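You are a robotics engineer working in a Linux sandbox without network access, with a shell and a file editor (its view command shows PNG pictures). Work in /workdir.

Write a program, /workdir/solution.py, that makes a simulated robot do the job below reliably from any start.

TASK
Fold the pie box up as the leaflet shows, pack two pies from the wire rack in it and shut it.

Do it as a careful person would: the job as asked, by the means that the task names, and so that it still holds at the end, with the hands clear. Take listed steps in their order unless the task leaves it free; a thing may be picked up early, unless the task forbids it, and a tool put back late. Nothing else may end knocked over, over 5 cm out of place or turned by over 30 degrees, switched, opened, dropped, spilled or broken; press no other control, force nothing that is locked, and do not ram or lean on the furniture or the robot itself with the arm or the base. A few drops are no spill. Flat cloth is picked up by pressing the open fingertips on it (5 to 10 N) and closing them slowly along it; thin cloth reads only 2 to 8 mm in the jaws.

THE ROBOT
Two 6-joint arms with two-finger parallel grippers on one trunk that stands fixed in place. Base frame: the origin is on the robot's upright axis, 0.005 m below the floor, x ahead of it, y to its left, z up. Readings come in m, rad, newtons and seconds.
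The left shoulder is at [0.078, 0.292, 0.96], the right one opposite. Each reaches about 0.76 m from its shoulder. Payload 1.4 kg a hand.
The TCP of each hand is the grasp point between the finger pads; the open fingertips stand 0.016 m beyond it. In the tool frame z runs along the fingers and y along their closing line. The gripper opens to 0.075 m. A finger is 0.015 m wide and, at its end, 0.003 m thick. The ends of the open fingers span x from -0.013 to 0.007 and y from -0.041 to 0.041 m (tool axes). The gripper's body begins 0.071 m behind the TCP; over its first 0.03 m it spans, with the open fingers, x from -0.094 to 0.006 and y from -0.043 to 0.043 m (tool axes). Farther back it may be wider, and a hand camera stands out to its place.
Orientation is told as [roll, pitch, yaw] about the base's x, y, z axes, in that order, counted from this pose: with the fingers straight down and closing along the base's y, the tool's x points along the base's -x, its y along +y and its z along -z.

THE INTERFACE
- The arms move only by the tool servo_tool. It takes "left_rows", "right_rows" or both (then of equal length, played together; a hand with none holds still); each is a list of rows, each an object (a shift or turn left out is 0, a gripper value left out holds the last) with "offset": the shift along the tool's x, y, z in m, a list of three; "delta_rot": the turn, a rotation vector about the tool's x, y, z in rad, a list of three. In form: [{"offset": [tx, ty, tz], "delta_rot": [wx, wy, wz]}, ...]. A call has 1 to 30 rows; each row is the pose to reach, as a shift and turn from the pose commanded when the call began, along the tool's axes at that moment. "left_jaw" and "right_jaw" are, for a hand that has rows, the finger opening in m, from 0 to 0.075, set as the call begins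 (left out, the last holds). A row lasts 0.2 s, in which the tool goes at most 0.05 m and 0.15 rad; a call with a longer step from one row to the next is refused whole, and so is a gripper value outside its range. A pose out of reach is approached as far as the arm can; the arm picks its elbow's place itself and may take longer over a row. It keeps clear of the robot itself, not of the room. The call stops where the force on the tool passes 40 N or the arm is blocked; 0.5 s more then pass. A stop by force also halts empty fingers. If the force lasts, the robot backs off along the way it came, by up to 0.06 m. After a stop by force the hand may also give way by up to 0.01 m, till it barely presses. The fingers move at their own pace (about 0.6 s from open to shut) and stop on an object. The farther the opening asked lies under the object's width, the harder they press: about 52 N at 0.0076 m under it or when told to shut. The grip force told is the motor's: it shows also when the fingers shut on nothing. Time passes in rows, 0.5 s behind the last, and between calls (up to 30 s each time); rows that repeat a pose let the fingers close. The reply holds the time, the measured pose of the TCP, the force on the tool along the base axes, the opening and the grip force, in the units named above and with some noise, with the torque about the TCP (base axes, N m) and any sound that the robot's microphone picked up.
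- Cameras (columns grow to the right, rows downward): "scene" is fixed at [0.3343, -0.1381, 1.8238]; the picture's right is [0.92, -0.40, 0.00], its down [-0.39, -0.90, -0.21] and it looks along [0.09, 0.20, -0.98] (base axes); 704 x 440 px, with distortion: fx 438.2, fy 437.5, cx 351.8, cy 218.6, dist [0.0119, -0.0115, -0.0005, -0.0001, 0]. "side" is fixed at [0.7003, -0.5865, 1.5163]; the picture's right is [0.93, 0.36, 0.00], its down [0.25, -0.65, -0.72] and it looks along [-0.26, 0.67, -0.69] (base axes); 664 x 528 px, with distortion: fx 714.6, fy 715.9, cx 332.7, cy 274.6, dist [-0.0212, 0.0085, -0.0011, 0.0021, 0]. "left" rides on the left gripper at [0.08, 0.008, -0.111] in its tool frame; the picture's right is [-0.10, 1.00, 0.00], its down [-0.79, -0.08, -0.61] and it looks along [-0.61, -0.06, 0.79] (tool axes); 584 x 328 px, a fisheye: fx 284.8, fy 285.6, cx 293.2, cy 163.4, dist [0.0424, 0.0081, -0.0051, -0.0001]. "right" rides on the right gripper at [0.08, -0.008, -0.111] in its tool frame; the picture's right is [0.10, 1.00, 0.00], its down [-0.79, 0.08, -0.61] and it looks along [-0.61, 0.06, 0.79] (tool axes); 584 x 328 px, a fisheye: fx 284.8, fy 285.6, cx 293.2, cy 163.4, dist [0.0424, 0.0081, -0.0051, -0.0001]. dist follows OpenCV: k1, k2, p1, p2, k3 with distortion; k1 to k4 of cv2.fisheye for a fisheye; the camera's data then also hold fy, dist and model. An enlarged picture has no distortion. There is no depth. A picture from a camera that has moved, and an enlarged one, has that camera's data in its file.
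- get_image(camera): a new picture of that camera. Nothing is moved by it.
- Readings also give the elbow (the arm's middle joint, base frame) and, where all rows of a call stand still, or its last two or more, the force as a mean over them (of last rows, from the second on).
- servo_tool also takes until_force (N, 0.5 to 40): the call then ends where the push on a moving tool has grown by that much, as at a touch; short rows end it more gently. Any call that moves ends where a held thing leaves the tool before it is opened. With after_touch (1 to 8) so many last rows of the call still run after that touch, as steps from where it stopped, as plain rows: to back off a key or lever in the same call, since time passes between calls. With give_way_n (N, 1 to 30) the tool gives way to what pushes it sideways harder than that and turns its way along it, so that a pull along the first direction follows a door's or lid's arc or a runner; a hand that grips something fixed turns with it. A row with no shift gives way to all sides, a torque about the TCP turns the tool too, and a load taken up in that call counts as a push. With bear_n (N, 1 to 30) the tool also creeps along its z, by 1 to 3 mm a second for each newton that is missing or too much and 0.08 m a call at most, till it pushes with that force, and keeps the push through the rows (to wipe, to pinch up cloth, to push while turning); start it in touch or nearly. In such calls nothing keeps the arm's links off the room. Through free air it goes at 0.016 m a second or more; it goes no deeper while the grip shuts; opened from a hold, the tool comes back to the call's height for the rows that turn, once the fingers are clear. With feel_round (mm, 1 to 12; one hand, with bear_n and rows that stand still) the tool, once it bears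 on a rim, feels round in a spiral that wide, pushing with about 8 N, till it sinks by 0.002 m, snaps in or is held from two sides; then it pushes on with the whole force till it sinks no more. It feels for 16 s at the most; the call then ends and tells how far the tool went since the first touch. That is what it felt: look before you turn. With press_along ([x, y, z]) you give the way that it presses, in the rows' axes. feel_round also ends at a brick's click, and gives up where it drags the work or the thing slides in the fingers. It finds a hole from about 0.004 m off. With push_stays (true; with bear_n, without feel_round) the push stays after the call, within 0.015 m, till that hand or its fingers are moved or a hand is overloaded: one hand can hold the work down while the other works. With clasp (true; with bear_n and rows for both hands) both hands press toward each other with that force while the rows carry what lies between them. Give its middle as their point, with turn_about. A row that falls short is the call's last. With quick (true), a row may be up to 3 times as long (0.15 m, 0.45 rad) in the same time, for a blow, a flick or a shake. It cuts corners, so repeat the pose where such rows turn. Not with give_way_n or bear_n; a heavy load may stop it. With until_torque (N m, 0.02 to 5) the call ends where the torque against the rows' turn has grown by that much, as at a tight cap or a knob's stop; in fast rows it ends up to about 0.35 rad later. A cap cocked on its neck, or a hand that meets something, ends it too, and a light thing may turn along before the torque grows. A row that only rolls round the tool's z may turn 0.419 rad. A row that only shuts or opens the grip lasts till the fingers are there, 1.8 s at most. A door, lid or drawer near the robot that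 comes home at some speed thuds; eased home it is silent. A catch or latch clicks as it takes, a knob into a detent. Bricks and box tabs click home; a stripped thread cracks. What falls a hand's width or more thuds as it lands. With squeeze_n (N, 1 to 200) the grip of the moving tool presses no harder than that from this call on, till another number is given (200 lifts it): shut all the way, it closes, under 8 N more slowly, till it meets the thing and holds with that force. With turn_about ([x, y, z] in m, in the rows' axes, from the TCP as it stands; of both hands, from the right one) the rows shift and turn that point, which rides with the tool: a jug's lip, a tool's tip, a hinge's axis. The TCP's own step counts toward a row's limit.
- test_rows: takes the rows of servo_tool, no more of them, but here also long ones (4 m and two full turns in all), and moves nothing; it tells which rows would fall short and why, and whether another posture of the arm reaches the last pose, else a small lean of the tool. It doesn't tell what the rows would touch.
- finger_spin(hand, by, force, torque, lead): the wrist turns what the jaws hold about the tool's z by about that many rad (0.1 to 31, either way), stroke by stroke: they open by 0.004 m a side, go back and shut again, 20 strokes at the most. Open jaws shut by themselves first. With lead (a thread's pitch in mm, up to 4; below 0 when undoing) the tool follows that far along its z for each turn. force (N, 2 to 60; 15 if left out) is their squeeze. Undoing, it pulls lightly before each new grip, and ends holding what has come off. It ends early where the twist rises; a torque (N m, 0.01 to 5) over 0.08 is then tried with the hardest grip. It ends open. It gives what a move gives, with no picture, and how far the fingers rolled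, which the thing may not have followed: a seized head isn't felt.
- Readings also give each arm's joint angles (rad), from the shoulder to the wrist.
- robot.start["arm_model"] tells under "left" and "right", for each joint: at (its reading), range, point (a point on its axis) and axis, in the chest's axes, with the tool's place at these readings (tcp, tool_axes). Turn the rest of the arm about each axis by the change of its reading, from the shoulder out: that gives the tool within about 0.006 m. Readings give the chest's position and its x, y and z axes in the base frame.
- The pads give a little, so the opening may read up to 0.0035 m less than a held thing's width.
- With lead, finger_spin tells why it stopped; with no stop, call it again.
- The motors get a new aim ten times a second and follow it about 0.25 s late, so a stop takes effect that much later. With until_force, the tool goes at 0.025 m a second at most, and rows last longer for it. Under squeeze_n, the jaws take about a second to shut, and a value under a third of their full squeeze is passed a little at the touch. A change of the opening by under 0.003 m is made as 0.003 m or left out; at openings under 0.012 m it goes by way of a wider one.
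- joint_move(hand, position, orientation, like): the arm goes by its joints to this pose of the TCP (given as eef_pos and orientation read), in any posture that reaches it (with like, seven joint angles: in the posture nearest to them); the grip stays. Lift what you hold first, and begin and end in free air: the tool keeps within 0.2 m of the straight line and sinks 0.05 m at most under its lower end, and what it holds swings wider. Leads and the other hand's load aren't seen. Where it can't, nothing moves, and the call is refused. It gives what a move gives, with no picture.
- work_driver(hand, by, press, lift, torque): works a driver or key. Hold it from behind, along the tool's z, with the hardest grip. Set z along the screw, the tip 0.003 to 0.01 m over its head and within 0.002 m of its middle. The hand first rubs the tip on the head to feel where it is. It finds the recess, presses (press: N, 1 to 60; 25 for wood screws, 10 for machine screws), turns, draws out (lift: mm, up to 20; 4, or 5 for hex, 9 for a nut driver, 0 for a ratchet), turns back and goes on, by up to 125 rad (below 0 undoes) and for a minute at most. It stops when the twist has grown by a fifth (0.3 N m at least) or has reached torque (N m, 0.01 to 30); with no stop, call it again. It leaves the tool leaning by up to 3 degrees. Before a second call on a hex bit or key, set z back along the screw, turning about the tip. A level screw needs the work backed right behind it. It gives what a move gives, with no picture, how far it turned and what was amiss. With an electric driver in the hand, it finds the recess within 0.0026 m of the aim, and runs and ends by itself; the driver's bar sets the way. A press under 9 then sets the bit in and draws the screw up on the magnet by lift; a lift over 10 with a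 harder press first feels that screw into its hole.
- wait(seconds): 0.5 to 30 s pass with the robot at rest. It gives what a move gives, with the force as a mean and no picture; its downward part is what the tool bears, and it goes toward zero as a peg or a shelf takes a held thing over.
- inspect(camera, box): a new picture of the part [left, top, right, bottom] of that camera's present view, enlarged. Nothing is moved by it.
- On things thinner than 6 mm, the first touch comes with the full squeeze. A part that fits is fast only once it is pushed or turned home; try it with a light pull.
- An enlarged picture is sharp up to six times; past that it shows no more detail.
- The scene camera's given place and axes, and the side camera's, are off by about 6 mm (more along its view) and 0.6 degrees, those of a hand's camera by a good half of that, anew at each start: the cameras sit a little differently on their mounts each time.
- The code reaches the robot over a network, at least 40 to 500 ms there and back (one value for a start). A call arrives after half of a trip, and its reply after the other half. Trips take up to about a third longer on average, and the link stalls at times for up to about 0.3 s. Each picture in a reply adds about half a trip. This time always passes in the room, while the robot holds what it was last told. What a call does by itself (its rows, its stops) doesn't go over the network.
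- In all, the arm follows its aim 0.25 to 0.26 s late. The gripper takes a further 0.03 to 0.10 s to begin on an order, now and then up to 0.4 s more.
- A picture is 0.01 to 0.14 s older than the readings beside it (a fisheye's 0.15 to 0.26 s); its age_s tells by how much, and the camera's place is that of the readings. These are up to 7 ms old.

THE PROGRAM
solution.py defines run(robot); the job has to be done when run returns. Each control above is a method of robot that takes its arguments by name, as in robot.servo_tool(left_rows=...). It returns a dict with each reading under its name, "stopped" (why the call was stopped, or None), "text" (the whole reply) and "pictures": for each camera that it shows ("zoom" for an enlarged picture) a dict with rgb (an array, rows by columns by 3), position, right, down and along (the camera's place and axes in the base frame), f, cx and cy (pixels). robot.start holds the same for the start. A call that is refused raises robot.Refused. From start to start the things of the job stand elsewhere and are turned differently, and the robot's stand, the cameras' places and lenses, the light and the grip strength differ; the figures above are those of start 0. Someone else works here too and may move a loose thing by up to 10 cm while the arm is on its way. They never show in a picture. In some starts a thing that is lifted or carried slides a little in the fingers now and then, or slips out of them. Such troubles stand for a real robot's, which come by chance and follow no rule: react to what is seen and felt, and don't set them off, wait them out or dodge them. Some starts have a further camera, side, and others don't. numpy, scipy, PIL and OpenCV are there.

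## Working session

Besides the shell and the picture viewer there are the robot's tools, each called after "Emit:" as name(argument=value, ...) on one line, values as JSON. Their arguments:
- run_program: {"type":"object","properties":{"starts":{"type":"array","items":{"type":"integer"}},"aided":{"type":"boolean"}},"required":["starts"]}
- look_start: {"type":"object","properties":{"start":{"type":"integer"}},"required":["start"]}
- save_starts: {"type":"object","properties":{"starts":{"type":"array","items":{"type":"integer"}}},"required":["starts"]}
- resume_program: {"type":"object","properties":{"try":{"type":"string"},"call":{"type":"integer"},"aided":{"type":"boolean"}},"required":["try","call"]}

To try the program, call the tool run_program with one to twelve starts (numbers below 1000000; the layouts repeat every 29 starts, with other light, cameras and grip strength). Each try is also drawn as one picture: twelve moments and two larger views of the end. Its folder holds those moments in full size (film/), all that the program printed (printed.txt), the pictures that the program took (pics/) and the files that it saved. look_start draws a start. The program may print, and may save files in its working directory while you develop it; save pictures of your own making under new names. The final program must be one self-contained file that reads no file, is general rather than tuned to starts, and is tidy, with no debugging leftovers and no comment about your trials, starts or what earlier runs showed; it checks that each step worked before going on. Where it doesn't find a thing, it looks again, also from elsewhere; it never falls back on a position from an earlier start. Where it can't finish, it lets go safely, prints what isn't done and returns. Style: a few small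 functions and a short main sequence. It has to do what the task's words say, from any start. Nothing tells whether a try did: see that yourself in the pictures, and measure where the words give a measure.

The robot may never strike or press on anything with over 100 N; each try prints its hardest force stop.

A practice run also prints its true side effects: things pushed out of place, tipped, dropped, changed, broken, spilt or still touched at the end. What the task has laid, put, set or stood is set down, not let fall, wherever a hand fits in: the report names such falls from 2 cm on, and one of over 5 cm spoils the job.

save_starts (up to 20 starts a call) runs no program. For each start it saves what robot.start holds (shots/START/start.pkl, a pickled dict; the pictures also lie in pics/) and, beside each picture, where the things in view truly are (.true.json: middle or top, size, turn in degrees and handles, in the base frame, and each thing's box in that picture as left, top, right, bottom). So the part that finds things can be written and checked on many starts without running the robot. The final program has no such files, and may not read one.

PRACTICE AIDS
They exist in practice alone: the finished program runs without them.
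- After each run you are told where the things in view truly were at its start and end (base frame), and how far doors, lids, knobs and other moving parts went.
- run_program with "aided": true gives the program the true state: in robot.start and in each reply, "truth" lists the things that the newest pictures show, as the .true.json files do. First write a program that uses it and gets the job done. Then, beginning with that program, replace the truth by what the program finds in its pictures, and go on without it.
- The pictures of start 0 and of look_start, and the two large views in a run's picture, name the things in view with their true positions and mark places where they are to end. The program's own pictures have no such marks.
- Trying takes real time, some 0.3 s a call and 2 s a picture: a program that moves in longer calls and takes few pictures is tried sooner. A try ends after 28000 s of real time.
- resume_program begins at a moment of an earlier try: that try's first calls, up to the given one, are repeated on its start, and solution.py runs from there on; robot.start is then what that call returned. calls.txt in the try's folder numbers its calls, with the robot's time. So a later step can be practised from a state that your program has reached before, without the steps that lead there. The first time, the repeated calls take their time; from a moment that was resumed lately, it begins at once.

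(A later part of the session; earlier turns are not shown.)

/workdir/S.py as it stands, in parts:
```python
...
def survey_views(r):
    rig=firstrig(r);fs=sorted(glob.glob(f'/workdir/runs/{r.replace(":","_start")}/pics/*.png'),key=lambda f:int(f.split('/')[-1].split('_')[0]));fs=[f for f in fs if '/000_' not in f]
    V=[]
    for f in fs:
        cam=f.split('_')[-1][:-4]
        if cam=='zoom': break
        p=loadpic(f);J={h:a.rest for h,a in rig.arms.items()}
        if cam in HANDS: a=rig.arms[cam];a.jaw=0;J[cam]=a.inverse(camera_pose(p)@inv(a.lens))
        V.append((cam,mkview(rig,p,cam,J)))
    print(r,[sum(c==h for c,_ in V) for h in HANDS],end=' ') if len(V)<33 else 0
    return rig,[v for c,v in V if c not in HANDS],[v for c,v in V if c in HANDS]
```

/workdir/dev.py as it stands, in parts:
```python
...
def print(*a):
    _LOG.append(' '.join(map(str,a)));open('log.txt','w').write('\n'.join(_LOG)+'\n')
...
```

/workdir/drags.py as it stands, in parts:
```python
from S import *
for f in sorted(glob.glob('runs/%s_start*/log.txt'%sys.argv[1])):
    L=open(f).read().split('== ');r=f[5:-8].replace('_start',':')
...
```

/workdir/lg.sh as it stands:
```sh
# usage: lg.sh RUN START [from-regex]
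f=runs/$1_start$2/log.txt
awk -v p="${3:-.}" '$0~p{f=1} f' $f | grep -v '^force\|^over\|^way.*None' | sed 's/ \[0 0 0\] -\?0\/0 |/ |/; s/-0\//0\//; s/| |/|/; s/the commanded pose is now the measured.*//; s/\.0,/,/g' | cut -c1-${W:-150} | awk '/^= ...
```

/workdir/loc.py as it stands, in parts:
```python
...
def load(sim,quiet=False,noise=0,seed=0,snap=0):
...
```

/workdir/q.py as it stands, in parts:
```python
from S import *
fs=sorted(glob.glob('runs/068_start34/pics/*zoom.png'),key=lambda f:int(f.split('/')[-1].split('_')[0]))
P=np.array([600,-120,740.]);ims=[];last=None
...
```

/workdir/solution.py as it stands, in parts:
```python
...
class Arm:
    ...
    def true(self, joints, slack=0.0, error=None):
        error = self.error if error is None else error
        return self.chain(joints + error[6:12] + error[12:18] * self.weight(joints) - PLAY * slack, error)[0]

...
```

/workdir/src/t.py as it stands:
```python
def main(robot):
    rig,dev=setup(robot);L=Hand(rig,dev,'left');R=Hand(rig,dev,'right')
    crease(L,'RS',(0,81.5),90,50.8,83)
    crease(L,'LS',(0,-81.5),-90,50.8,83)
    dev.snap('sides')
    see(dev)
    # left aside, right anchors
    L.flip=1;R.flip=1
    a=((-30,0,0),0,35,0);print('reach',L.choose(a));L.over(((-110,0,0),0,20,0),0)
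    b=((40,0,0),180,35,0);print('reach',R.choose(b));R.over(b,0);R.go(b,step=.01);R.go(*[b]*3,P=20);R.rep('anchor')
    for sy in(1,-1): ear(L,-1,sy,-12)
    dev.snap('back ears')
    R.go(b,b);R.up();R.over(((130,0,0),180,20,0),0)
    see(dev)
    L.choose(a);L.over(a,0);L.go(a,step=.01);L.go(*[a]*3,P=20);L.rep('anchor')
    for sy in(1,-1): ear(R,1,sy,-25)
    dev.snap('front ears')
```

View /workdir/v/p.jpg

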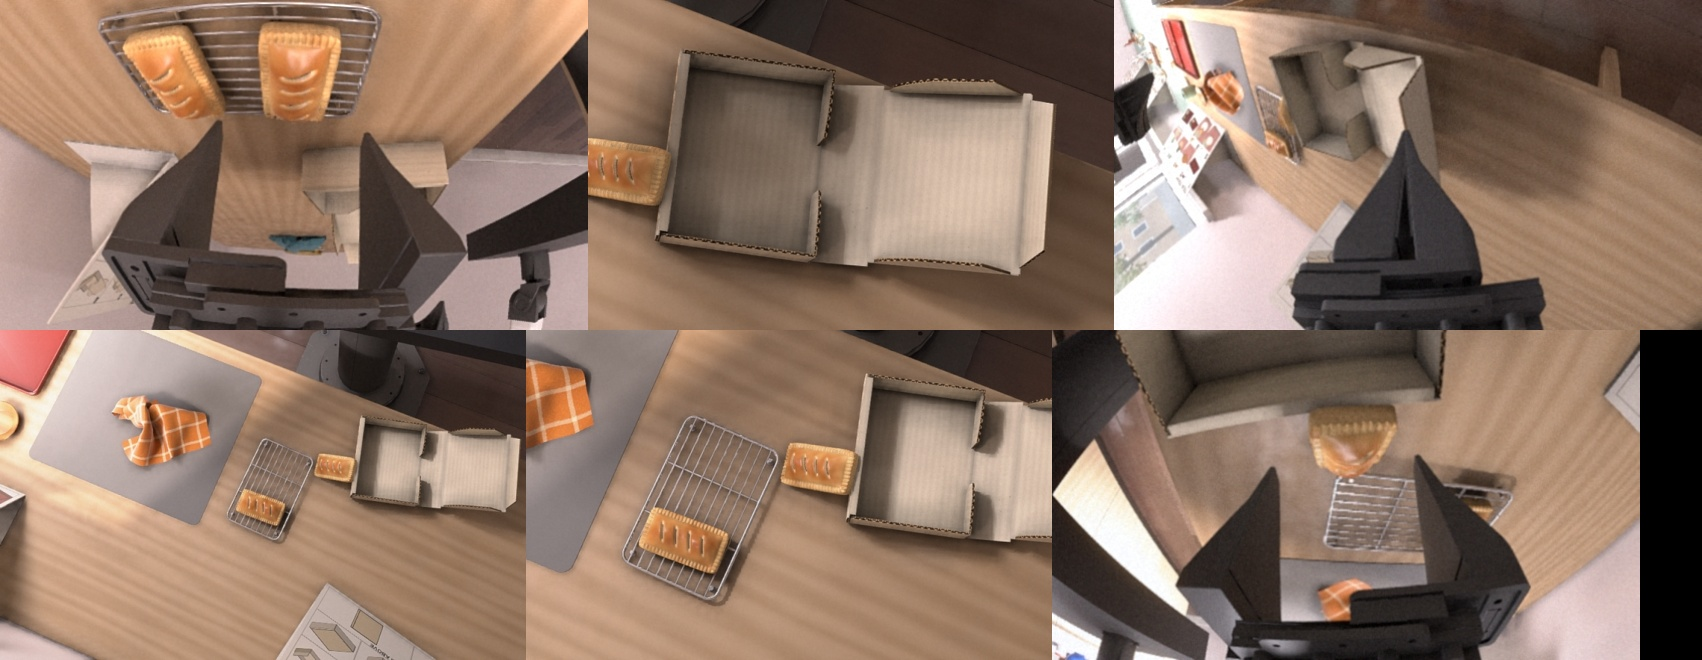

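```bash
cd /workdir && for f in runs/07[5-9]*/log.txt runs/08*/log.txt; do awk -v f=$f '/^==/{s=$2} /TROUBLE/{ if (s=="pack_pie") print f, s, substr($0,1,110)}' $f; done; grep -l pack_pie runs/07[5-9]*/log.txt runs/08*/log.txt | wc -l; cat s/d_box.py | sed -n 60,140p; cat S.py
cat > ends.py <<'EOF'
# ends.py RUN: last enlarged scene picture of the box of each start -> v/ends.jpg
import sys,glob,cv2,numpy as np
I=[]
for d in sorted(glob.glob('runs/%s_start*'%sys.argv[1])):
    P=sorted(glob.glob(d+'/pics/*.png'),key=lambda f:int(f.split('/')[-1].split('_')[0]))
    k=max(i for i in range(len(P)-2) if P[i].endswith('zoom.png') and P[i+1].endswith('left.png') and P[i+2].endswith('right.png'))
    R=[]
    for j in (0,2):
        im=cv2.imread(P[k+j])
        if j: im=im[:200,140:440]
        s=min(300/im.shape[1],230/im.shape[0]);im=cv2.resize(im,None,fx=s,fy=s,interpolation=cv2.INTER_AREA)
        R.append(cv2.copyMakeBorder(im,0,230-im.shape[0],0,300-im.shape[1],0))
    im=np.hstack(R);cv2.putText(im,d.split('start')[1],(3,15),0,.5,(0,255,255),1);I.append(im)
I+=[0*I[0]]*(-len(I)%3)
cv2.imwrite('v/ends.jpg',np.vstack([np.hstack(I[i:i+3]) for i in range(0,len(I),3)]))
EOF
python3 ends.py 086
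```

```text
runs/075_start16/log.txt pack_pie TROUBLE out of reach c968 [1 0 0] -0/0 | |e[0 1 2] w0 P[0 0 -1] |e[1 0 2] w0 P[0 0 -1]
runs/075_start16/log.txt pack_pie TROUBLE out of reach c986 [1 -1 0] -0/0 | |e[1 1 -1] w0 P[0 0 1] |e[0 1 0] w0 P[0 0 0]
runs/075_start16/log.txt pack_pie TROUBLE out of reach c1004 [1 0 0] -0/0 | |e[1 1 0] w0 P[0 0 0] |e[1 1 0] w0 P[0 0 0]
runs/075_start16/log.txt pack_pie TROUBLE out of reach c1022 [1 0 0] -0/0 | |e[0 0 0] w0 P[0 0 0] |e[0 0 2] w0 P[0 0 -2]
runs/075_start16/log.txt pack_pie TROUBLE out of reach c1040 [1 -1 0] -0/0 | |e[1 1 1] w0 P[0 0 -1] |e[1 0 2] w0 P[0 0 -2]
runs/079_start16/log.txt pack_pie TROUBLE out of reach c1025 [1 0 0] 0/0 | |e[1 1 0] w0 P[0 0 0] |e[1 1 2] w0 P[0 0 -2]
runs/079_start16/log.txt pack_pie TROUBLE out of reach c1043 [1 0 0] 0/0 | |e[1 1 -1] w0 P[0 0 0] |e[1 1 -1] w0 P[0 0 0]
runs/079_start16/log.txt pack_pie TROUBLE out of reach c1061 [1 0 0] 0/0 | |e[1 1 0] w0 P[0 0 0] |e[1 1 -1] w0 P[0 0 0]
runs/079_start16/log.txt pack_pie TROUBLE out of reach c1079 [1 0 0] 0/0 | |e[-1 2 2] w0 P[0 0 -1] |e[1 2 -1] w0 P[0 0 0]
runs/079_start16/log.txt pack_pie TROUBLE out of reach c1097 [1 0 0] 0/0 | |e[0 1 1] w0 P[0 0 -1] |e[1 2 2] w0 P[0 0 -1]
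runs/079_start16/log.txt pack_pie TROUBLE out of reach c1115 [1 0 0] 0/0 | |e[-1 1 -1] w0 P[0 0 1] |e[0 1 0] w0 P[0 0 0]
runs/079_start26/log.txt pack_pie TROUBLE the pie has been moved c1161 [1 2 0] 0/0 | |e[1 0 6] w75 P[0 1 -1] |e[-1 1 -1] w0 P[0 0 1]
runs/079_start26/log.txt pack_pie TROUBLE the pie has been moved c1185 [1 2 0] 0/0 | |e[-2 2 3] w75 P[0 0 -1] |e[0 0 1] w0 P[0 0 0]
runs/079_start26/log.txt pack_pie TROUBLE the pie has been moved c1209 [1 2 0] 0/0 | |e[0 2 5] w75 P[0 1 -1] |e[0 1 2] w0 P[0 0 -1]
runs/079_start26/log.txt pack_pie TROUBLE the pie has been moved c1233 [1 2 0] 0/0 | |e[-2 0 4] w75 P[0 0 -1] |e[-1 1 3] w0 P[0 0 -2]
runs/079_start26/log.txt pack_pie TROUBLE the pie has been moved c1257 [1 2 0] 0/0 | |e[-3 3 6] w75 P[0 2 -1] |e[-1 0 -1] w0 P[0 0 1]
runs/079_start26/log.txt pack_pie TROUBLE the pie has been moved c1281 [1 2 0] 0/0 | |e[0 0 4] w75 P[0 1 -1] |e[0 1 2] w0 P[0 0 -2]
runs/079_start5/log.txt pack_pie TROUBLE out of reach c1147 [2 0 0] 0/0 | |e[0 0 1] w0 P[0 0 -1] |e[-1 0 2] w0 P[0 0 -1]
runs/079_start5/log.txt pack_pie TROUBLE out of reach c1165 [2 0 0] -0/0 | |e[2 0 0] w0 P[0 0 0] |e[1 0 -1] w0 P[0 0 1]
runs/079_start5/log.txt pack_pie TROUBLE out of reach c1183 [2 0 0] -0/0 | |e[0 0 -1] w0 P[0 0 1] |e[1 1 1] w0 P[0 0 -1]
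runs/079_start5/log.txt pack_pie TROUBLE out of reach c1201 [2 0 0] -0/0 | |e[0 0 -1] w0 P[0 0 1] |e[0 0 -2] w0 P[0 0 1]
runs/079_start5/log.txt pack_pie TROUBLE out of reach c1219 [2 0 0] -0/0 | |e[0 0 1] w0 P[0 0 -1] |e[-1 2 2] w0 P[0 0 -1]
runs/079_start5/log.txt pack_pie TROUBLE out of reach c1237 [2 0 0] -0/0 | |e[1 1 -1] w0 P[0 0 1] |e[0 0 -1] w0 P[0 0 1]
runs/082_start118/log.txt pack_pie TROUBLE stopped in row 5 (left hand): the held thing left the tool; the commanded pose is now the measured one
runs/082_start139/log.txt pack_pie TROUBLE stopped in row 5 (right hand): the held thing left the tool; the commanded pose is now the measured on
runs/085_start145/log.txt pack_pie TROUBLE stopped in row 17 (right hand): the held thing left the tool; the commanded pose is now the measured o
48
    """The upright block round points of a frame: the way into its own frame, and its half sizes."""
    low, high = np.min(corners, 0), np.max(corners, 0)
    return inv(frame @ pose(at=(low + high) / 2)), (high - low) / 2


def clearance(centres, radii, solids):
    """Least gap between a set of balls and the blocks."""
    gaps = []
    for inward, half in solids:
        beyond = np.abs(place(inward, centres)) - half
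        gaps.append((norm(np.maximum(beyond, 0), axis=-1) + np.minimum(beyond.max(-1), 0) - radii).min(-1))
    return np.min(gaps, 0)


class Box:
    """Where the box lies and how far each of its creases is folded."""

    def __init__(self, frame, angles={}):
        self.frame = frame
        self.angles = {**dict.fromkeys(PANELS, 0.0), **angles}

    def folded(self, angles, part=1):
        """The same box with some creases taken that part of the way to new angles."""
        return Box(self.frame, {name: now + part * (angles.get(name, now) - now) for name, now in self.angles.items()})

    def hinge(self, name):
        """A frame on the panel's crease: x along the unfolded panel, z toward the side it folds to."""
        panel = PANELS[name]
        return self.panel(panel.parent) @ pose(rz(panel.outward), [*panel.hinge, 0])

    def panel(self, name):
        """Takes the panel's points from the flat blank to where they are."""
        if name == "base":
            return self.frame
        panel = PANELS[name]
        return self.hinge(name) @ pose(ry(-self.angles[name])) @ inv(pose(rz(panel.outward), [*panel.hinge, 0]))

    @staticmethod
    def length(name):
        panel = PANELS[name]
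        return (np.subtract(panel.outline, panel.hinge) @ [cos(panel.outward), sin(panel.outward)]).max()

    def holds(self, pie):
        """Whether a pie lies inside, along one of the sides."""
        (_, along, _, x), (*_, y) = (inv(self.frame) @ pie)[:2]
        return abs(along) > 0.95 and abs(x + 5) < 14 and abs(abs(y) - 35) < 14

    def corners(self, name, z=CARD):
        return place(self.panel(name), [(x, y, z) for x, y in PANELS[name].outline])

    def solids(self, but=()):
        return [solid(self.panel(name), [(x, y, z) for x, y in panel.outline for z in (-CARD, CARD)])
                for name, panel in PANELS.items() if name not in but]

    def edges(self):
        """Points on the edges, each with the edge's direction and the normal of its face."""
        parts = [moved(self.panel(name), edge) for name, edge in EDGES.items()]
        batch = np.broadcast_shapes(*(part.shape[:-3] for part in parts))
        return np.concatenate([np.broadcast_to(part, batch + part.shape[-3:]) for part in parts], -3)

    def shown(self, eye, among=slice(None)):
        """Which edge points face an eye, with their face or their cut, and are hidden by no panel."""
        points, along, normals = np.moveaxis(self.edges()[..., among, :, :], -2, 0)
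        sight, cut = unit(eye - points), np.equal(CREASES[among], None)
        sharp = np.isin(CREASES[among], [name for name, angle in self.angles.items() if np.max(angle) > 45])
        shown = (cut | sharp) & ((sight * normals).sum(-1) > 0) | cut & ((sight * np.cross(along, normals)).sum(-1) > 0.6)
        for inward, half in self.solids():
            near, far = place(inward, points), place(inward, eye[None])
            part = near[..., 2:] / (near[..., 2:] - far[..., 2:] + 1e-9)
            shown = shown & ((part[..., 0] < 0) | (np.abs(near + part * (far - near)) > half).any(-1))
        return shown

    def outline(self, eye=(0, 0, 2000)):
        """The edge points that show from there, in the box's own frame."""
        return moved(inv(self.frame), self.edges()[self.shown(np.array(eye))])


import glob,time,pickle,json,sys,os
os.environ.setdefault('OMP_NUM_THREADS','1');os.environ.setdefault('OPENBLAS_NUM_THREADS','1')
from truth import truth,start
from mont import mont
def rep(*a,**k): pass
def note(*a,**k): pass
for f in sorted(glob.glob('/workdir/s/[a-z]_*.py')): exec(compile(open(f).read(),f,'exec'))
np.set_printoptions(precision=2,suppress=True,linewidth=200)
LOC={'pie box':(0,0),'pie box back wall':(-94.7,0),'pie box front wall':(94.8,0),'pie box lid':(-184.2,0),'pie box lid flap':(-269.1,0),'pie box wall top':(123.7,0),'pie box left side':(0,-107.2),'pie box right side':(0,107.2),'pie box left lid wing':(-187.2,-96.2),'pie box right lid wing':(-187.2,96.2),'pie box left back ear':(-94.2,-107.1),'pie box right back ear':(-94.2,107.1),'pie box left front ear':(95.1,-106.8),'pie box right front ear':(95.1,106.8),'pie box inner wall':(151.8,0)}
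def flatbox(T):
    n=[k for k in LOC if k in T]
    a=np.array([complex(*LOC[k]) for k in n]);b=np.array([complex(*T[k]['centre'][:2]) for k in n])*1000
    r=np.sum((b-b.mean())*np.conj(a-a.mean()));r/=abs(r);o=b.mean()-r*a.mean()
    return pose(rz(np.degrees(np.angle(r))),[o.real,o.imag,(T['pie box']['centre'][2]+sum(T['pie box']['foot_top_z']))/3*1000])
def truebox(s): return flatbox(truth(s)[0])
def diff(A,B): d=inv(A)@B;return np.r_[d[:3,3],heading(d[:3,0])]
def loadpic(f):
    c=json.load(open(f.replace('.png','.json')));c['rgb']=cv2.imread(f)[...,::-1].copy();return c
class R0:
    def __init__(s,st): s.start=st

def sviews(s,fix=True):
    st=start(s);rig=Rig(R0(st));rig.read(st)
    b=[a.balls(a.joints,a.jaw) for a in rig.arms.values()]+[(BEAM,np.full(len(BEAM),70))]
    c,r=map(np.concatenate,zip(*b))
    return [View(st['pictures'][k],camera_pose(st['pictures'][k]),c,r) for k in('scene','side')]
def plan_img(V,z,S=4.2):
    X,Y=np.meshgrid(np.arange(920,20,-S),np.arange(720,-600,-S),indexing='ij');P=np.stack([X,Y,0*X+z],-1)
    im=None
    for v in V:
        i=sample(v.shade,v.spots(P))[...,:3];im=i if im is None else np.where(np.isnan(im),i,im)
    im=np.exp(im);im=np.nan_to_num(im*150/np.nanmedian(im[...,0])).clip(0,255).astype(np.uint8)[...,::-1].copy()
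    return im,lambda p:np.int32(np.stack([(720-p[...,1])/S,(920-p[...,0])/S],-1))
def out(s,r='058'): return pickle.load(open(f'runs/{r}_start{s}/out.pkl','rb'))
def mkview(rig,pic,cam,J={}):
    for h,j in J.items(): rig.arms[h].joints=j
    b=[a.balls(a.joints,a.jaw) for a in rig.arms.values()]+[(BEAM,np.full(len(BEAM),70))]
    a=rig.arms.get(cam)
    return View(pic,a.camera(a.joints,a.slack,a.error) if a else rig.mounts[cam]@camera_pose(pic),*map(np.concatenate,zip(*b)))
def mktours(rig,o):
    T=[]
    for h,(P,J,Sl) in zip(HANDS,o['tours']):
        rig.arms[h].jaw=0
        T.append((np.array([mkview(rig,p,h,{**o['J'],h:j}) for p,j in zip(P,J)]),J,Sl))
    return T
def draw(v,box=None,m=None,k=1):
    im=v.picture['rgb'][...,::-1].copy();im[np.isnan(v.shade[...,0])]//=2;im=cv2.resize(im,None,fx=k,fy=k)
    if box is not None:
        e=box.edges()
        for p in v.spots(e[box.shown(v.camera[:3,3]),0]): cv2.circle(im,np.int32((p+.5)*k),k-1,(0,0,255),-1)
    if m is not None:
        for p in m.spots: cv2.circle(im,np.int32((p+.5)*k),k-1,(255,0,0),-1)
    return im
def dryrig(s):
    f=f'/workdir/v/dry{s}.pkl'
    if not os.path.exists(f):
        V=sviews(s);F=truebox(s);l=find_leaflet(V,Box(F));pickle.dump((find_brink(V,Box(F),l),l),open(f,'wb'))
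    F=truebox(s);T,pies=truth(s);rig=Rig(R0(start(s)));rig.box=Box(F);rig.brink,rig.leaflet=pickle.load(open(f,'rb'))
    rig.pies=[pose(rz(p['yaw']),[*np.array(p['centre'][:2])*1000,F[2,3]+20]) for p in pies];d=(rig.pies[1]-rig.pies[0])[:3,3]
    rig.rack=pose(rz(heading(d)),rig.pies[0][:3,3]+d/2-[0,0,10])
    for a in rig.arms.values(): a.error[9:12]=np.random.default_rng(s).normal(0,.04,3)
    return rig
SH={'left side':'LS','right side':'RS','left front ear':'LF','right front ear':'RF','left back ear':'LB','right back ear':'RB','front wall':'FW','wall top':'WT','inner wall':'IW','back wall':'BW','lid':'LID','flap':'FL','left wing':'LW','right wing':'RW'}
def shots(r): return pickle.load(open(f'/workdir/runs/{r.replace(":","_start")}/shots.pkl','rb'))
def shot_views(s):
    b=list(s['balls'])
    for c,_ in s['balls']:
        h=opened(HAND_BALLS,0);M=np.linalg.lstsq(np.c_[h,np.ones(len(h))],c[:len(h)],rcond=None)[0];b.append((opened(TIP_BALLS,0)@M[:3]+M[3],TIP_BALLS[:,3]))
    b=b+[(BEAM,np.full(len(BEAM),70))];c,r=map(np.concatenate,zip(*b))
    return [View({**p,'rgb':cv2.imdecode(p['rgb'],1)},cam,c,r) for p,cam in s['views']]
def angs(a): return ' '.join('%s%.0f'%(SH[k],v) for k,v in a.items() if k in SH and abs(v)>2)
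def sheet(ims,H=420):
    ims=[cv2.resize(i,None,fx=H/i.shape[0],fy=H/i.shape[0],interpolation=cv2.INTER_AREA) for i in ims]
    rows=[np.hstack(ims[i:i+2]) for i in range(0,len(ims),2)];w=max(r.shape[1] for r in rows)
    return np.vstack([cv2.copyMakeBorder(r,0,0,0,w-r.shape[1],0) for r in rows])
def ckrig(a):
    r,s,c=a.split(':');K=pickle.load(open(f'/workdir/runs/{r}_start{s}/ck.pkl','rb'))
    c=[k for k in map(pickle.loads,K.values()) if k['D']['calls']==int(c)][0]
    for p in c['start']['pictures'].values(): p['rgb']=np.zeros(p['rgb'],np.uint8)
    rig=Rig(R0(c['start']));vars(rig).update(c['rig']);rig.box=Box(**c['box']);rig.seen=Box(**c['seen'])
    for h,a in rig.arms.items(): vars(a).update(c['arms'][h])
    rig.D=c['D'];return rig
def firstrig(r):
    K=pickle.load(open(f'/workdir/runs/{r.replace(":","_start")}/ck.pkl','rb'));return ckrig(r+':%d'%pickle.loads(K[min(K)])['D']['calls'])
def survey_views(r):
    rig=firstrig(r);fs=sorted(glob.glob(f'/workdir/runs/{r.replace(":","_start")}/pics/*.png'),key=lambda f:int(f.split('/')[-1].split('_')[0]));fs=[f for f in fs if '/000_' not in f]
    V=[]
    for f in fs:
        cam=f.split('_')[-1][:-4]
        if cam=='zoom': break
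        p=loadpic(f);J={h:a.rest for h,a in rig.arms.items()}
        if cam in HANDS: a=rig.arms[cam];a.jaw=0;J[cam]=a.inverse(camera_pose(p)@inv(a.lens))
        V.append((cam,mkview(rig,p,cam,J)))
    print(r,[sum(c==h for c,_ in V) for h in HANDS],end=' ') if len(V)<33 else 0
    return rig,[v for c,v in V if c not in HANDS],[v for c,v in V if c in HANDS]
```

View /workdir/v/ends.jpg

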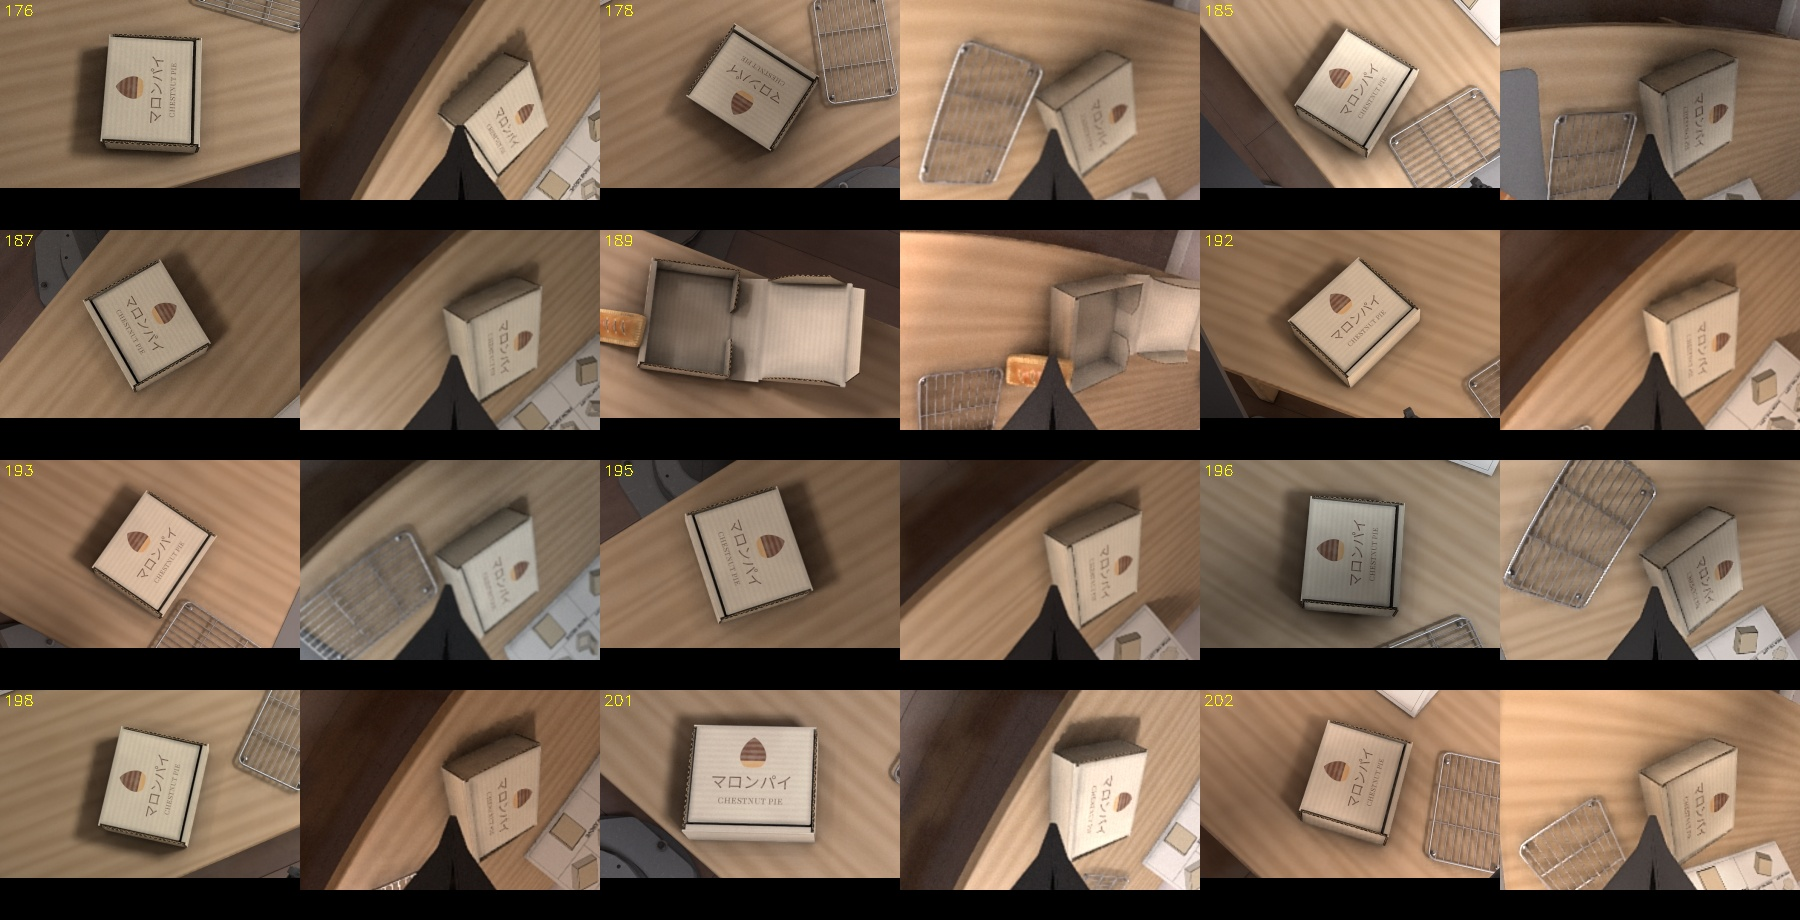

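```bash
cd /workdir && cp solution.py old/solution_086.py
python3 - <<'EOF'
import json,glob
f=glob.glob('shots/0/pics/*scene*.true.json')[0]
T=json.load(open(f));T=T if isinstance(T,list) else T.get('things',T)
for t in T:
    if t['name'] in('pie','wire rack'): print(t)
EOF
cat t_job.py build.py; grep -n 'pack_pie\|pull_rack' runs/085_start*/log.txt | cut -c1-80; bash lg.sh 085 145 | tail -c 1800
```

```text
{'name': 'pie', 'centre': [0.55, -0.046, 0.763], 'size': [0.05, 0.094, 0.027], 'yaw': -78.0, 'tilt': 0, 'foot_top_z': [0.749, 0.777], 'box': [398, 224, 439, 261]}
{'name': 'pie', 'centre': [0.573, -0.131, 0.763], 'size': [0.05, 0.094, 0.027], 'yaw': -71.0, 'tilt': 0, 'foot_top_z': [0.749, 0.777], 'box': [422, 251, 463, 291]}
def main(robot):
    rig=setup(robot)
    for stage in list(STAGES)[1:]: stage(rig)
# usage: build.py [run_startN:call ...]  -> embeds those checkpoints
import sys,glob,pickle,zlib,base64
src=''.join(open(f).read() for f in sorted(glob.glob('s/[a-y]_*.py'))+['dev.py','t.py'])
CK=[]
for a in sys.argv[1:]:
    r,s,c=a.split(':');K=pickle.load(open(f'runs/{r}_start{s}/ck.pkl','rb'));m=[(t,k) for t,k in K.items() if pickle.loads(k)['D']['calls']==int(c)];assert m,a;CK+=m
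    print(a,m[0][0],[l[:60] for l in open(f'runs/{r}_start{s}/calls.txt') if l.split()[0].strip(':.')==c])
src+=f"\nSTATES={base64.b64encode(zlib.compress(pickle.dumps(CK)))!r}\n"
open('solution.py','w').write(src);compile(src,'s','exec')
import symtable,builtins
def undefined(t,G):
    return [(t.get_name(),s.get_name()) for s in t.get_symbols() if s.is_global() and s.is_referenced() and s.get_name() not in G]+[u for c in t.get_children() for u in undefined(c,G)]
T=symtable.symtable(src,'s','exec');u=undefined(T,{s.get_name() for s in T.get_symbols() if s.is_assigned() or s.is_imported()}|set(dir(builtins)));assert not u,u
runs/085_start145/log.txt:250:== pack_pie () ck950
runs/085_start145/log.txt:263:== pack_pie () ck995
runs/085_start145/log.txt:275:== pack_pie () ck1027
runs/085_start146/log.txt:256:== pack_pie () ck974
runs/085_start146/log.txt:266:== pack_pie () ck1005
runs/085_start152/log.txt:260:== pull_rack () ck984
runs/085_start152/log.txt:271:== pack_pie () ck1028
runs/085_start152/log.txt:281:== pack_pie () ck1058
runs/085_start153/log.txt:277:== pack_pie () ck1065
runs/085_start153/log.txt:287:== pack_pie () ck1096
runs/085_start155/log.txt:266:== pack_pie () ck984
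runs/085_start155/log.txt:276:== pack_pie () ck1014
runs/085_start157/log.txt:255:== pack_pie () ck959
runs/085_start157/log.txt:265:== pack_pie () ck989
runs/085_start159/log.txt:251:== pack_pie () ck961
runs/085_start159/log.txt:261:== pack_pie () ck992
runs/085_start162/log.txt:253:== pack_pie () ck936
runs/085_start162/log.txt:263:== pack_pie () ck966
runs/085_start171/log.txt:274:== pull_rack () ck1047
runs/085_start171/log.txt:285:== pack_pie () ck1089
runs/085_start171/log.txt:295:== pack_pie () ck1119
[1 0 0]; look 0.49 err(-1 -1 0) c917 [1 1 0] 0/0 |FL-1 RW90; 
== fold_flap () ck918 plan 0.72 [l, 0.37, 104, 20, 0, 0, 1, 25, r, 0.19, 30, -35, 90, -18, 15]; ready c927 [1 1 0] 0/0 |e[-1 0 0] w54 P[0 0 0]; turned c931 [0 1 0] 0/0 |FL102 |e[0 -1 1] w2 P[0 0 0]; look 0.48 err(-1 -1 0) c941 [1 1 0] 0/0 |FL56; rack 0.62; pie 0.99; pie 0.99; 
== pack_pie () ck950 way 1.3 [385 150 -85]; plan 0.00 [l, 0, left side, -20, 0, -1]; led c957 [-87 -67 4] -24/3 |e[0 -2 0] w2 P[0 1 -1]; look 0.45 err(-1 -1 0) c965 [1 -1 0] 0/0 |; plan 1.30 [r, 1.3, -90, 40, 1]; hover 0.70 -0.00 -1 -3; pie 4.2 c974 [1 1 0] 0/0 |e[-3 0 2] w42 P[0 0 0]; set c978 [1 1 0] 0/0 |e[2 -1 1] w42 P[-1 0 -1]; look 0.46 err(-1 -1 0) c986 [2 3 0] 1/0 |; rack 0.62; pie 0.98; pie 0.99; 
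== pack_pie () ck995 plan 0.34 [r, 0.34, -90, 20, 1]; hover 0.84 0.02 -0 -2; pie 2.9 c1004 [1 1 0] 0/0 |e[0 1 1] w44 P[0 0 0]; NOTE c1006 ['stopped in row 17 (right hand): the held thing left the tool; ; TROUBLE stopped in row 17 (right hand): the held thing left the tool; ; look 0.45 err(-1 -1 0) c1018 [0 1 0] 0/0 |; rack 0.61; pie 0.98; pie 0.52; pie 0.88; 
== pack_pie () ck1027 plan 0.33 [l, 0.33, -90, 0, -1] check 0.33 0.33 1; hover 0.69 -0.03 -2 1; pie 4.6 c1037 [1 1 0] 0/0 |e[1 0 1] w42 P[0 0 0]; set c1041 [1 1 0] 0/0 |e[0 -1 0] w42 P[0 0 0]; look 0.46 err(-1 0 0) c1049 [1 1 0] 0/0 |; rack 0.61; pie 0.99; pie 0.96; 
== shut_lid () ck1058 plan 0.23 [l, 0.09, 15, 1, r, 0.07, 0, 20, 48]; released (30, -1) c1082 [4 0 0] 0/0 |LID56 FL46 |e[0 1 0] w71 P[3 0 -3]; pressed c1106 [9 1 0] -2/0 |e[-5 -1 2] w40 P[-1 0 -3]; up c1108 [11 0 0] -2/0 |e[2 0 2] w71 P[0 0 -1]; look 0.41 err(-1 0 0 FL85>71 LW90>84) c1114 [11 0 0] -2/0 |; END [('-5 30 15', 0), ('-6 -34 15', 0)] LS90 RS90 LF90 RF90 LB90 RB90 FW89 BW88 LID95 FL85 LW90 RW90 WT91 IW88; 
```

```bash
cd /workdir && sed -n 30,120p s/a_geo.py; sed -n 1,45p s/b_arm.py; sed -n 1,58p s/d_box.py
```

```text
def pose(rot=np.eye(3), at=(0, 0, 0)):
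    rot, at = np.asarray(rot), np.asarray(at)
    out = np.zeros(np.broadcast_shapes(rot.shape[:-2], at.shape[:-1]) + (4, 4))
    out[..., :3, :3], out[..., :3, 3], out[..., 3, 3] = rot, at, 1
    return out


def turn(vector):
    """Rotation matrices of rotation vectors."""
    vector = np.asarray(vector, float)
    angle = norm(vector, axis=-1)[..., None, None] + 1e-12
    x, y, z = np.moveaxis(vector, -1, 0)
    skew = np.stack([0 * x, -z, y, z, 0 * x, -x, -y, x, 0 * x], -1).reshape(x.shape + (3, 3)) / angle
    return np.eye(3) + np.sin(angle) * skew + (1 - np.cos(angle)) * skew @ skew


def rx(deg):
    return turn(np.multiply.outer(np.radians(deg), [1, 0, 0]))


def ry(deg):
    return turn(np.multiply.outer(np.radians(deg), [0, 1, 0]))


def rz(deg):
    return turn(np.multiply.outer(np.radians(deg), [0, 0, 1]))


def rotvec(rot):
    return Rotation.from_matrix(rot).as_rotvec()


def place(frame, points):
    """Points given in a frame, seen from its parent."""
    points = np.asarray(points, float)
    if points.ndim == 1:
        return frame[..., :3, :3] @ points + frame[..., :3, 3]
    return points @ np.swapaxes(frame[..., :3, :3], -1, -2) + frame[..., None, :3, 3]


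def moved(frame, edges):
    """Like place, for points that each come with two directions."""
    out = (edges.reshape(-1, 3) @ np.swapaxes(frame[..., :3, :3], -1, -2)).reshape(frame.shape[:-2] + edges.shape)
    out[..., 0, :] += frame[..., None, :3, 3]
    return out


def nudge(twist):
    return pose(turn(twist[3:]), twist[:3])


def unit(vector):
    return vector / (norm(vector, axis=-1, keepdims=True) + 1e-12)


def heading(vector):
    return np.degrees(np.arctan2(vector[1], vector[0]))


def cos(deg):
    return np.cos(np.radians(deg))


def sin(deg):
    return np.sin(np.radians(deg))


def grid(*ranges):
    return np.stack(np.meshgrid(*ranges), -1).reshape(-1, len(ranges))


def between(a, b, count):
    """So many poses, evenly from one to another."""
    part = np.linspace(0, 1, count)[:, None]
    return pose(a[:3, :3] @ turn(part * rotvec(a[:3, :3].T @ b[:3, :3])), a[:3, 3] + part * (b - a)[:3, 3])


def through(poses, step, swing):
    """Straight moves through the poses, cut into short steps."""
    out = [poses[0]]
    for a, b in zip(poses, poses[1:]):
        count = int(max(norm((b - a)[:3, 3]) / step, norm(rotvec(a[:3, :3].T @ b[:3, :3])) / swing) + 0.999) or 1
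        out.extend(between(a, b, count + 1)[1:])
    return np.array(out)


# ---------------------------------------------------------------- arms

JOINTS = [0, 1, 3, 4, 5, 6]
SQUARE = np.radians([0, 0, 90, 90, 90, 0])
LAG_UP = np.array([4.0, 11.0, 6.0, 7.0, 9.5, 6.5]) * 1e-3      # how far friction holds a joint back, rad
LAG_DOWN = -np.array([4.0, 18.0, 7.0, 8.5, 9.5, 6.0]) * 1e-3
STIFFNESS = np.array([80.0, 80, 80, 10, 10, 10])              # of the joints, N m per rad
PLAY = np.array([3.0, 1.0, 0.0, 0.0, 1.2, 1.0]) * 1e-3         # gear play behind the encoders, rad
LINK_MASS = np.array([1.47, 0.98, 0.47, 0.4, 0.6])
# Unknowns of an arm: its mount (6), joint zeros (6), sag per N m (6), link shifts (15), camera mount (6).
ERROR_MEAN = np.r_[np.zeros(12), 0, 0.8, 0.3, 7, 3, 0, np.zeros(21)] * 1e-3
ERROR_SPREAD = np.r_[[6000] * 3, [10] * 3, 1, 1, 1, 45, 35, 35, 0.01, 0.3, 0.3, 4, 4, 0.01,
                     [900] * 15, [3500] * 3, [4.5] * 3] * 1e-3


def finger_balls(*rows):
    return [(x, side * radius * 0.6, z, radius, side / 2) for side in (-1, 1) for z, radius, row in rows for x in row]


def opened(balls, width):
    return balls[:, :3] + np.multiply.outer(width, np.outer(balls[:, 4], [0, 1, 0]))


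# Balls that fill a hand: centre in the tool's frame, radius, and how the ball moves with the opening.
TIP_BALLS = np.array(finger_balls((13, 2, (5, -4)), (4, 3, (4, -4, -11)), (-5, 5, (2, -8, -17)), (-15, 7, (0, -12, -24)),
                                  (-25, 8, (-1, -17, -33))))
HAND_BALLS = np.array(
    finger_balls((-15, 7, (0, -24)), (-35, 10, (-3, -22, -41)), (-55, 13, (-5, -32, -60)), (-76, 15, (-8, -40, -72)))
    + [(x, y, -88, 20, 0) for x in (-10, -44, -78) for y in (-26, 26)]
    + [(-44, 0, -120, 42, 0), (-44, 0, -166, 42, 0), (86, 0, -119, 30, 0), (35, 0, -122, 18, 0)])


class Arm:
    """Kinematics of one arm: as its motors tell it, and as the cameras show it to be."""

    def __init__(self, hand, start):
        model, chest = start["arm_model"][hand], np.array(start["chest position"])
        self.hand = hand
        self.zero = np.array(model["at"])[JOINTS]
        self.limits = np.array(model["range"])[JOINTS].T
        self.points = (np.array(model["point"])[JOINTS] + chest) * 1000
        self.axes = unit(np.array(model["axis"])[JOINTS])
        self.tool = pose(turn(rotvec(np.array(model["tool_axes"]).T)), (model["tcp"] + chest) * 1000)
        self.lens = inv(self.tool) @ camera_pose(start["pictures"][hand])
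        self.error = ERROR_MEAN.copy()
# ---------------------------------------------------------------- the box

# The blank in its own frame: x toward the front wall, z up from the middle of the card's thickness.
Panel = namedtuple("Panel", "parent hinge outward outline")
CARD = 1.6      # half of the card's thickness
SIDES = ("left side", "right side")
EARS = ("left front ear", "right front ear", "left back ear", "right back ear")
FRONT = ("front wall", "wall top", "inner wall")
LID = ("back wall", "lid", "flap", "left wing", "right wing")
WINGS = LID[3:]
SLOTS = grid([59.5, 63.5], np.r_[-62:-26:5, 27:63:5], [CARD])       # points on the rims of the slots for the tabs


def blank():
    def band(start, end, width, end_width=None):
        return [(start, -width), (end, -(end_width or width)), (end, end_width or width), (start, width)]
    side = [(-66, 81.5), (66, 81.5), (66, 132.3), (-66, 132.3)]
    ear = [(65.7, 84.5), (124.5, 84.5), (124.5, 120.5), (104.7, 130.3), (65.7, 130.3)]
    wing = [(-240.8, 77), (-225.3, 119.8), (-173.8, 119.8), (-145, 102), (-135.9, 94.5), (-129, 85), (-127.2, 77)]
    panels = {"base": Panel(None, (0, 0), 0, band(-69, 69, 81.5)),
              "front wall": Panel("base", (69, 0), 0, band(69, 120, 82.7)),
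              "wall top": Panel("front wall", (120, 0), 0, band(120, 126.5, 79)),
              "inner wall": Panel("wall top", (126.5, 0), 0, band(126.5, 173.8, 79, 76)),
              "back wall": Panel("base", (-69, 0), 180, band(-69, -120.2, 81.5)),
              "lid": Panel("back wall", (-120.2, 0), 180, band(-120.2, -248, 77)),
              "flap": Panel("lid", (-248, 0), 180, band(-248, -291, 72.3, 60.4))}
    for name, y in (("left", -1), ("right", 1)):
        panels[name + " side"] = Panel("base", (0, 81.5 * y), 90 * y, np.multiply(side, [1, y]))
        panels[name + " wing"] = Panel("lid", (-199, 77 * y), 90 * y, np.multiply(wing, [1, y]))
        for end, x in (("front", 1), ("back", -1)):
            panels[f"{name} {end} ear"] = Panel(name + " side", (65.7 * x, 107 * y), 90 - 90 * x, np.multiply(ear, [x, y]))
    return panels


def rim(outline, spacing=7):
    """Points along an outline, and its direction at each, counterclockwise."""
    corners = np.c_[outline, np.zeros(len(outline))][::int(np.sign(cv2.contourArea(np.float32(outline), True)))]
    return np.array([(a + (b - a) * part, unit(b - a)) for a, b in zip(corners, np.roll(corners, -1, 0))
                     for part in np.linspace(0, 1, 2 * round(norm(b - a) / spacing) + 1)[1::2]])


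def panel_edges(name):
    """Points on the rim of a panel's faces, each with the crease that has to be folded to make it an edge, if any."""
    for point, along in rim(PANELS[name].outline):
        out = np.cross(along, [0, 0, 1])
        joined = [one for one, panel in PANELS.items()
                  if cv2.pointPolygonTest(np.float32(panel.outline), (point + 1.5 * out)[:2], False) >= 0]
        if not joined:
            yield from (((point + [0, 0, face * CARD], along * face, [0, 0, face]), None) for face in (1, -1))
        else:
            yield (point + out - [0, 0, CARD], -along, [0, 0, -1]), name if joined[0] == PANELS[name].parent else joined[0]


PANELS = blank()
EDGES = {name: np.array([edge for edge, _ in panel_edges(name)]) for name in PANELS}
CREASES = np.array([crease for name in PANELS for _, crease in panel_edges(name)])
```

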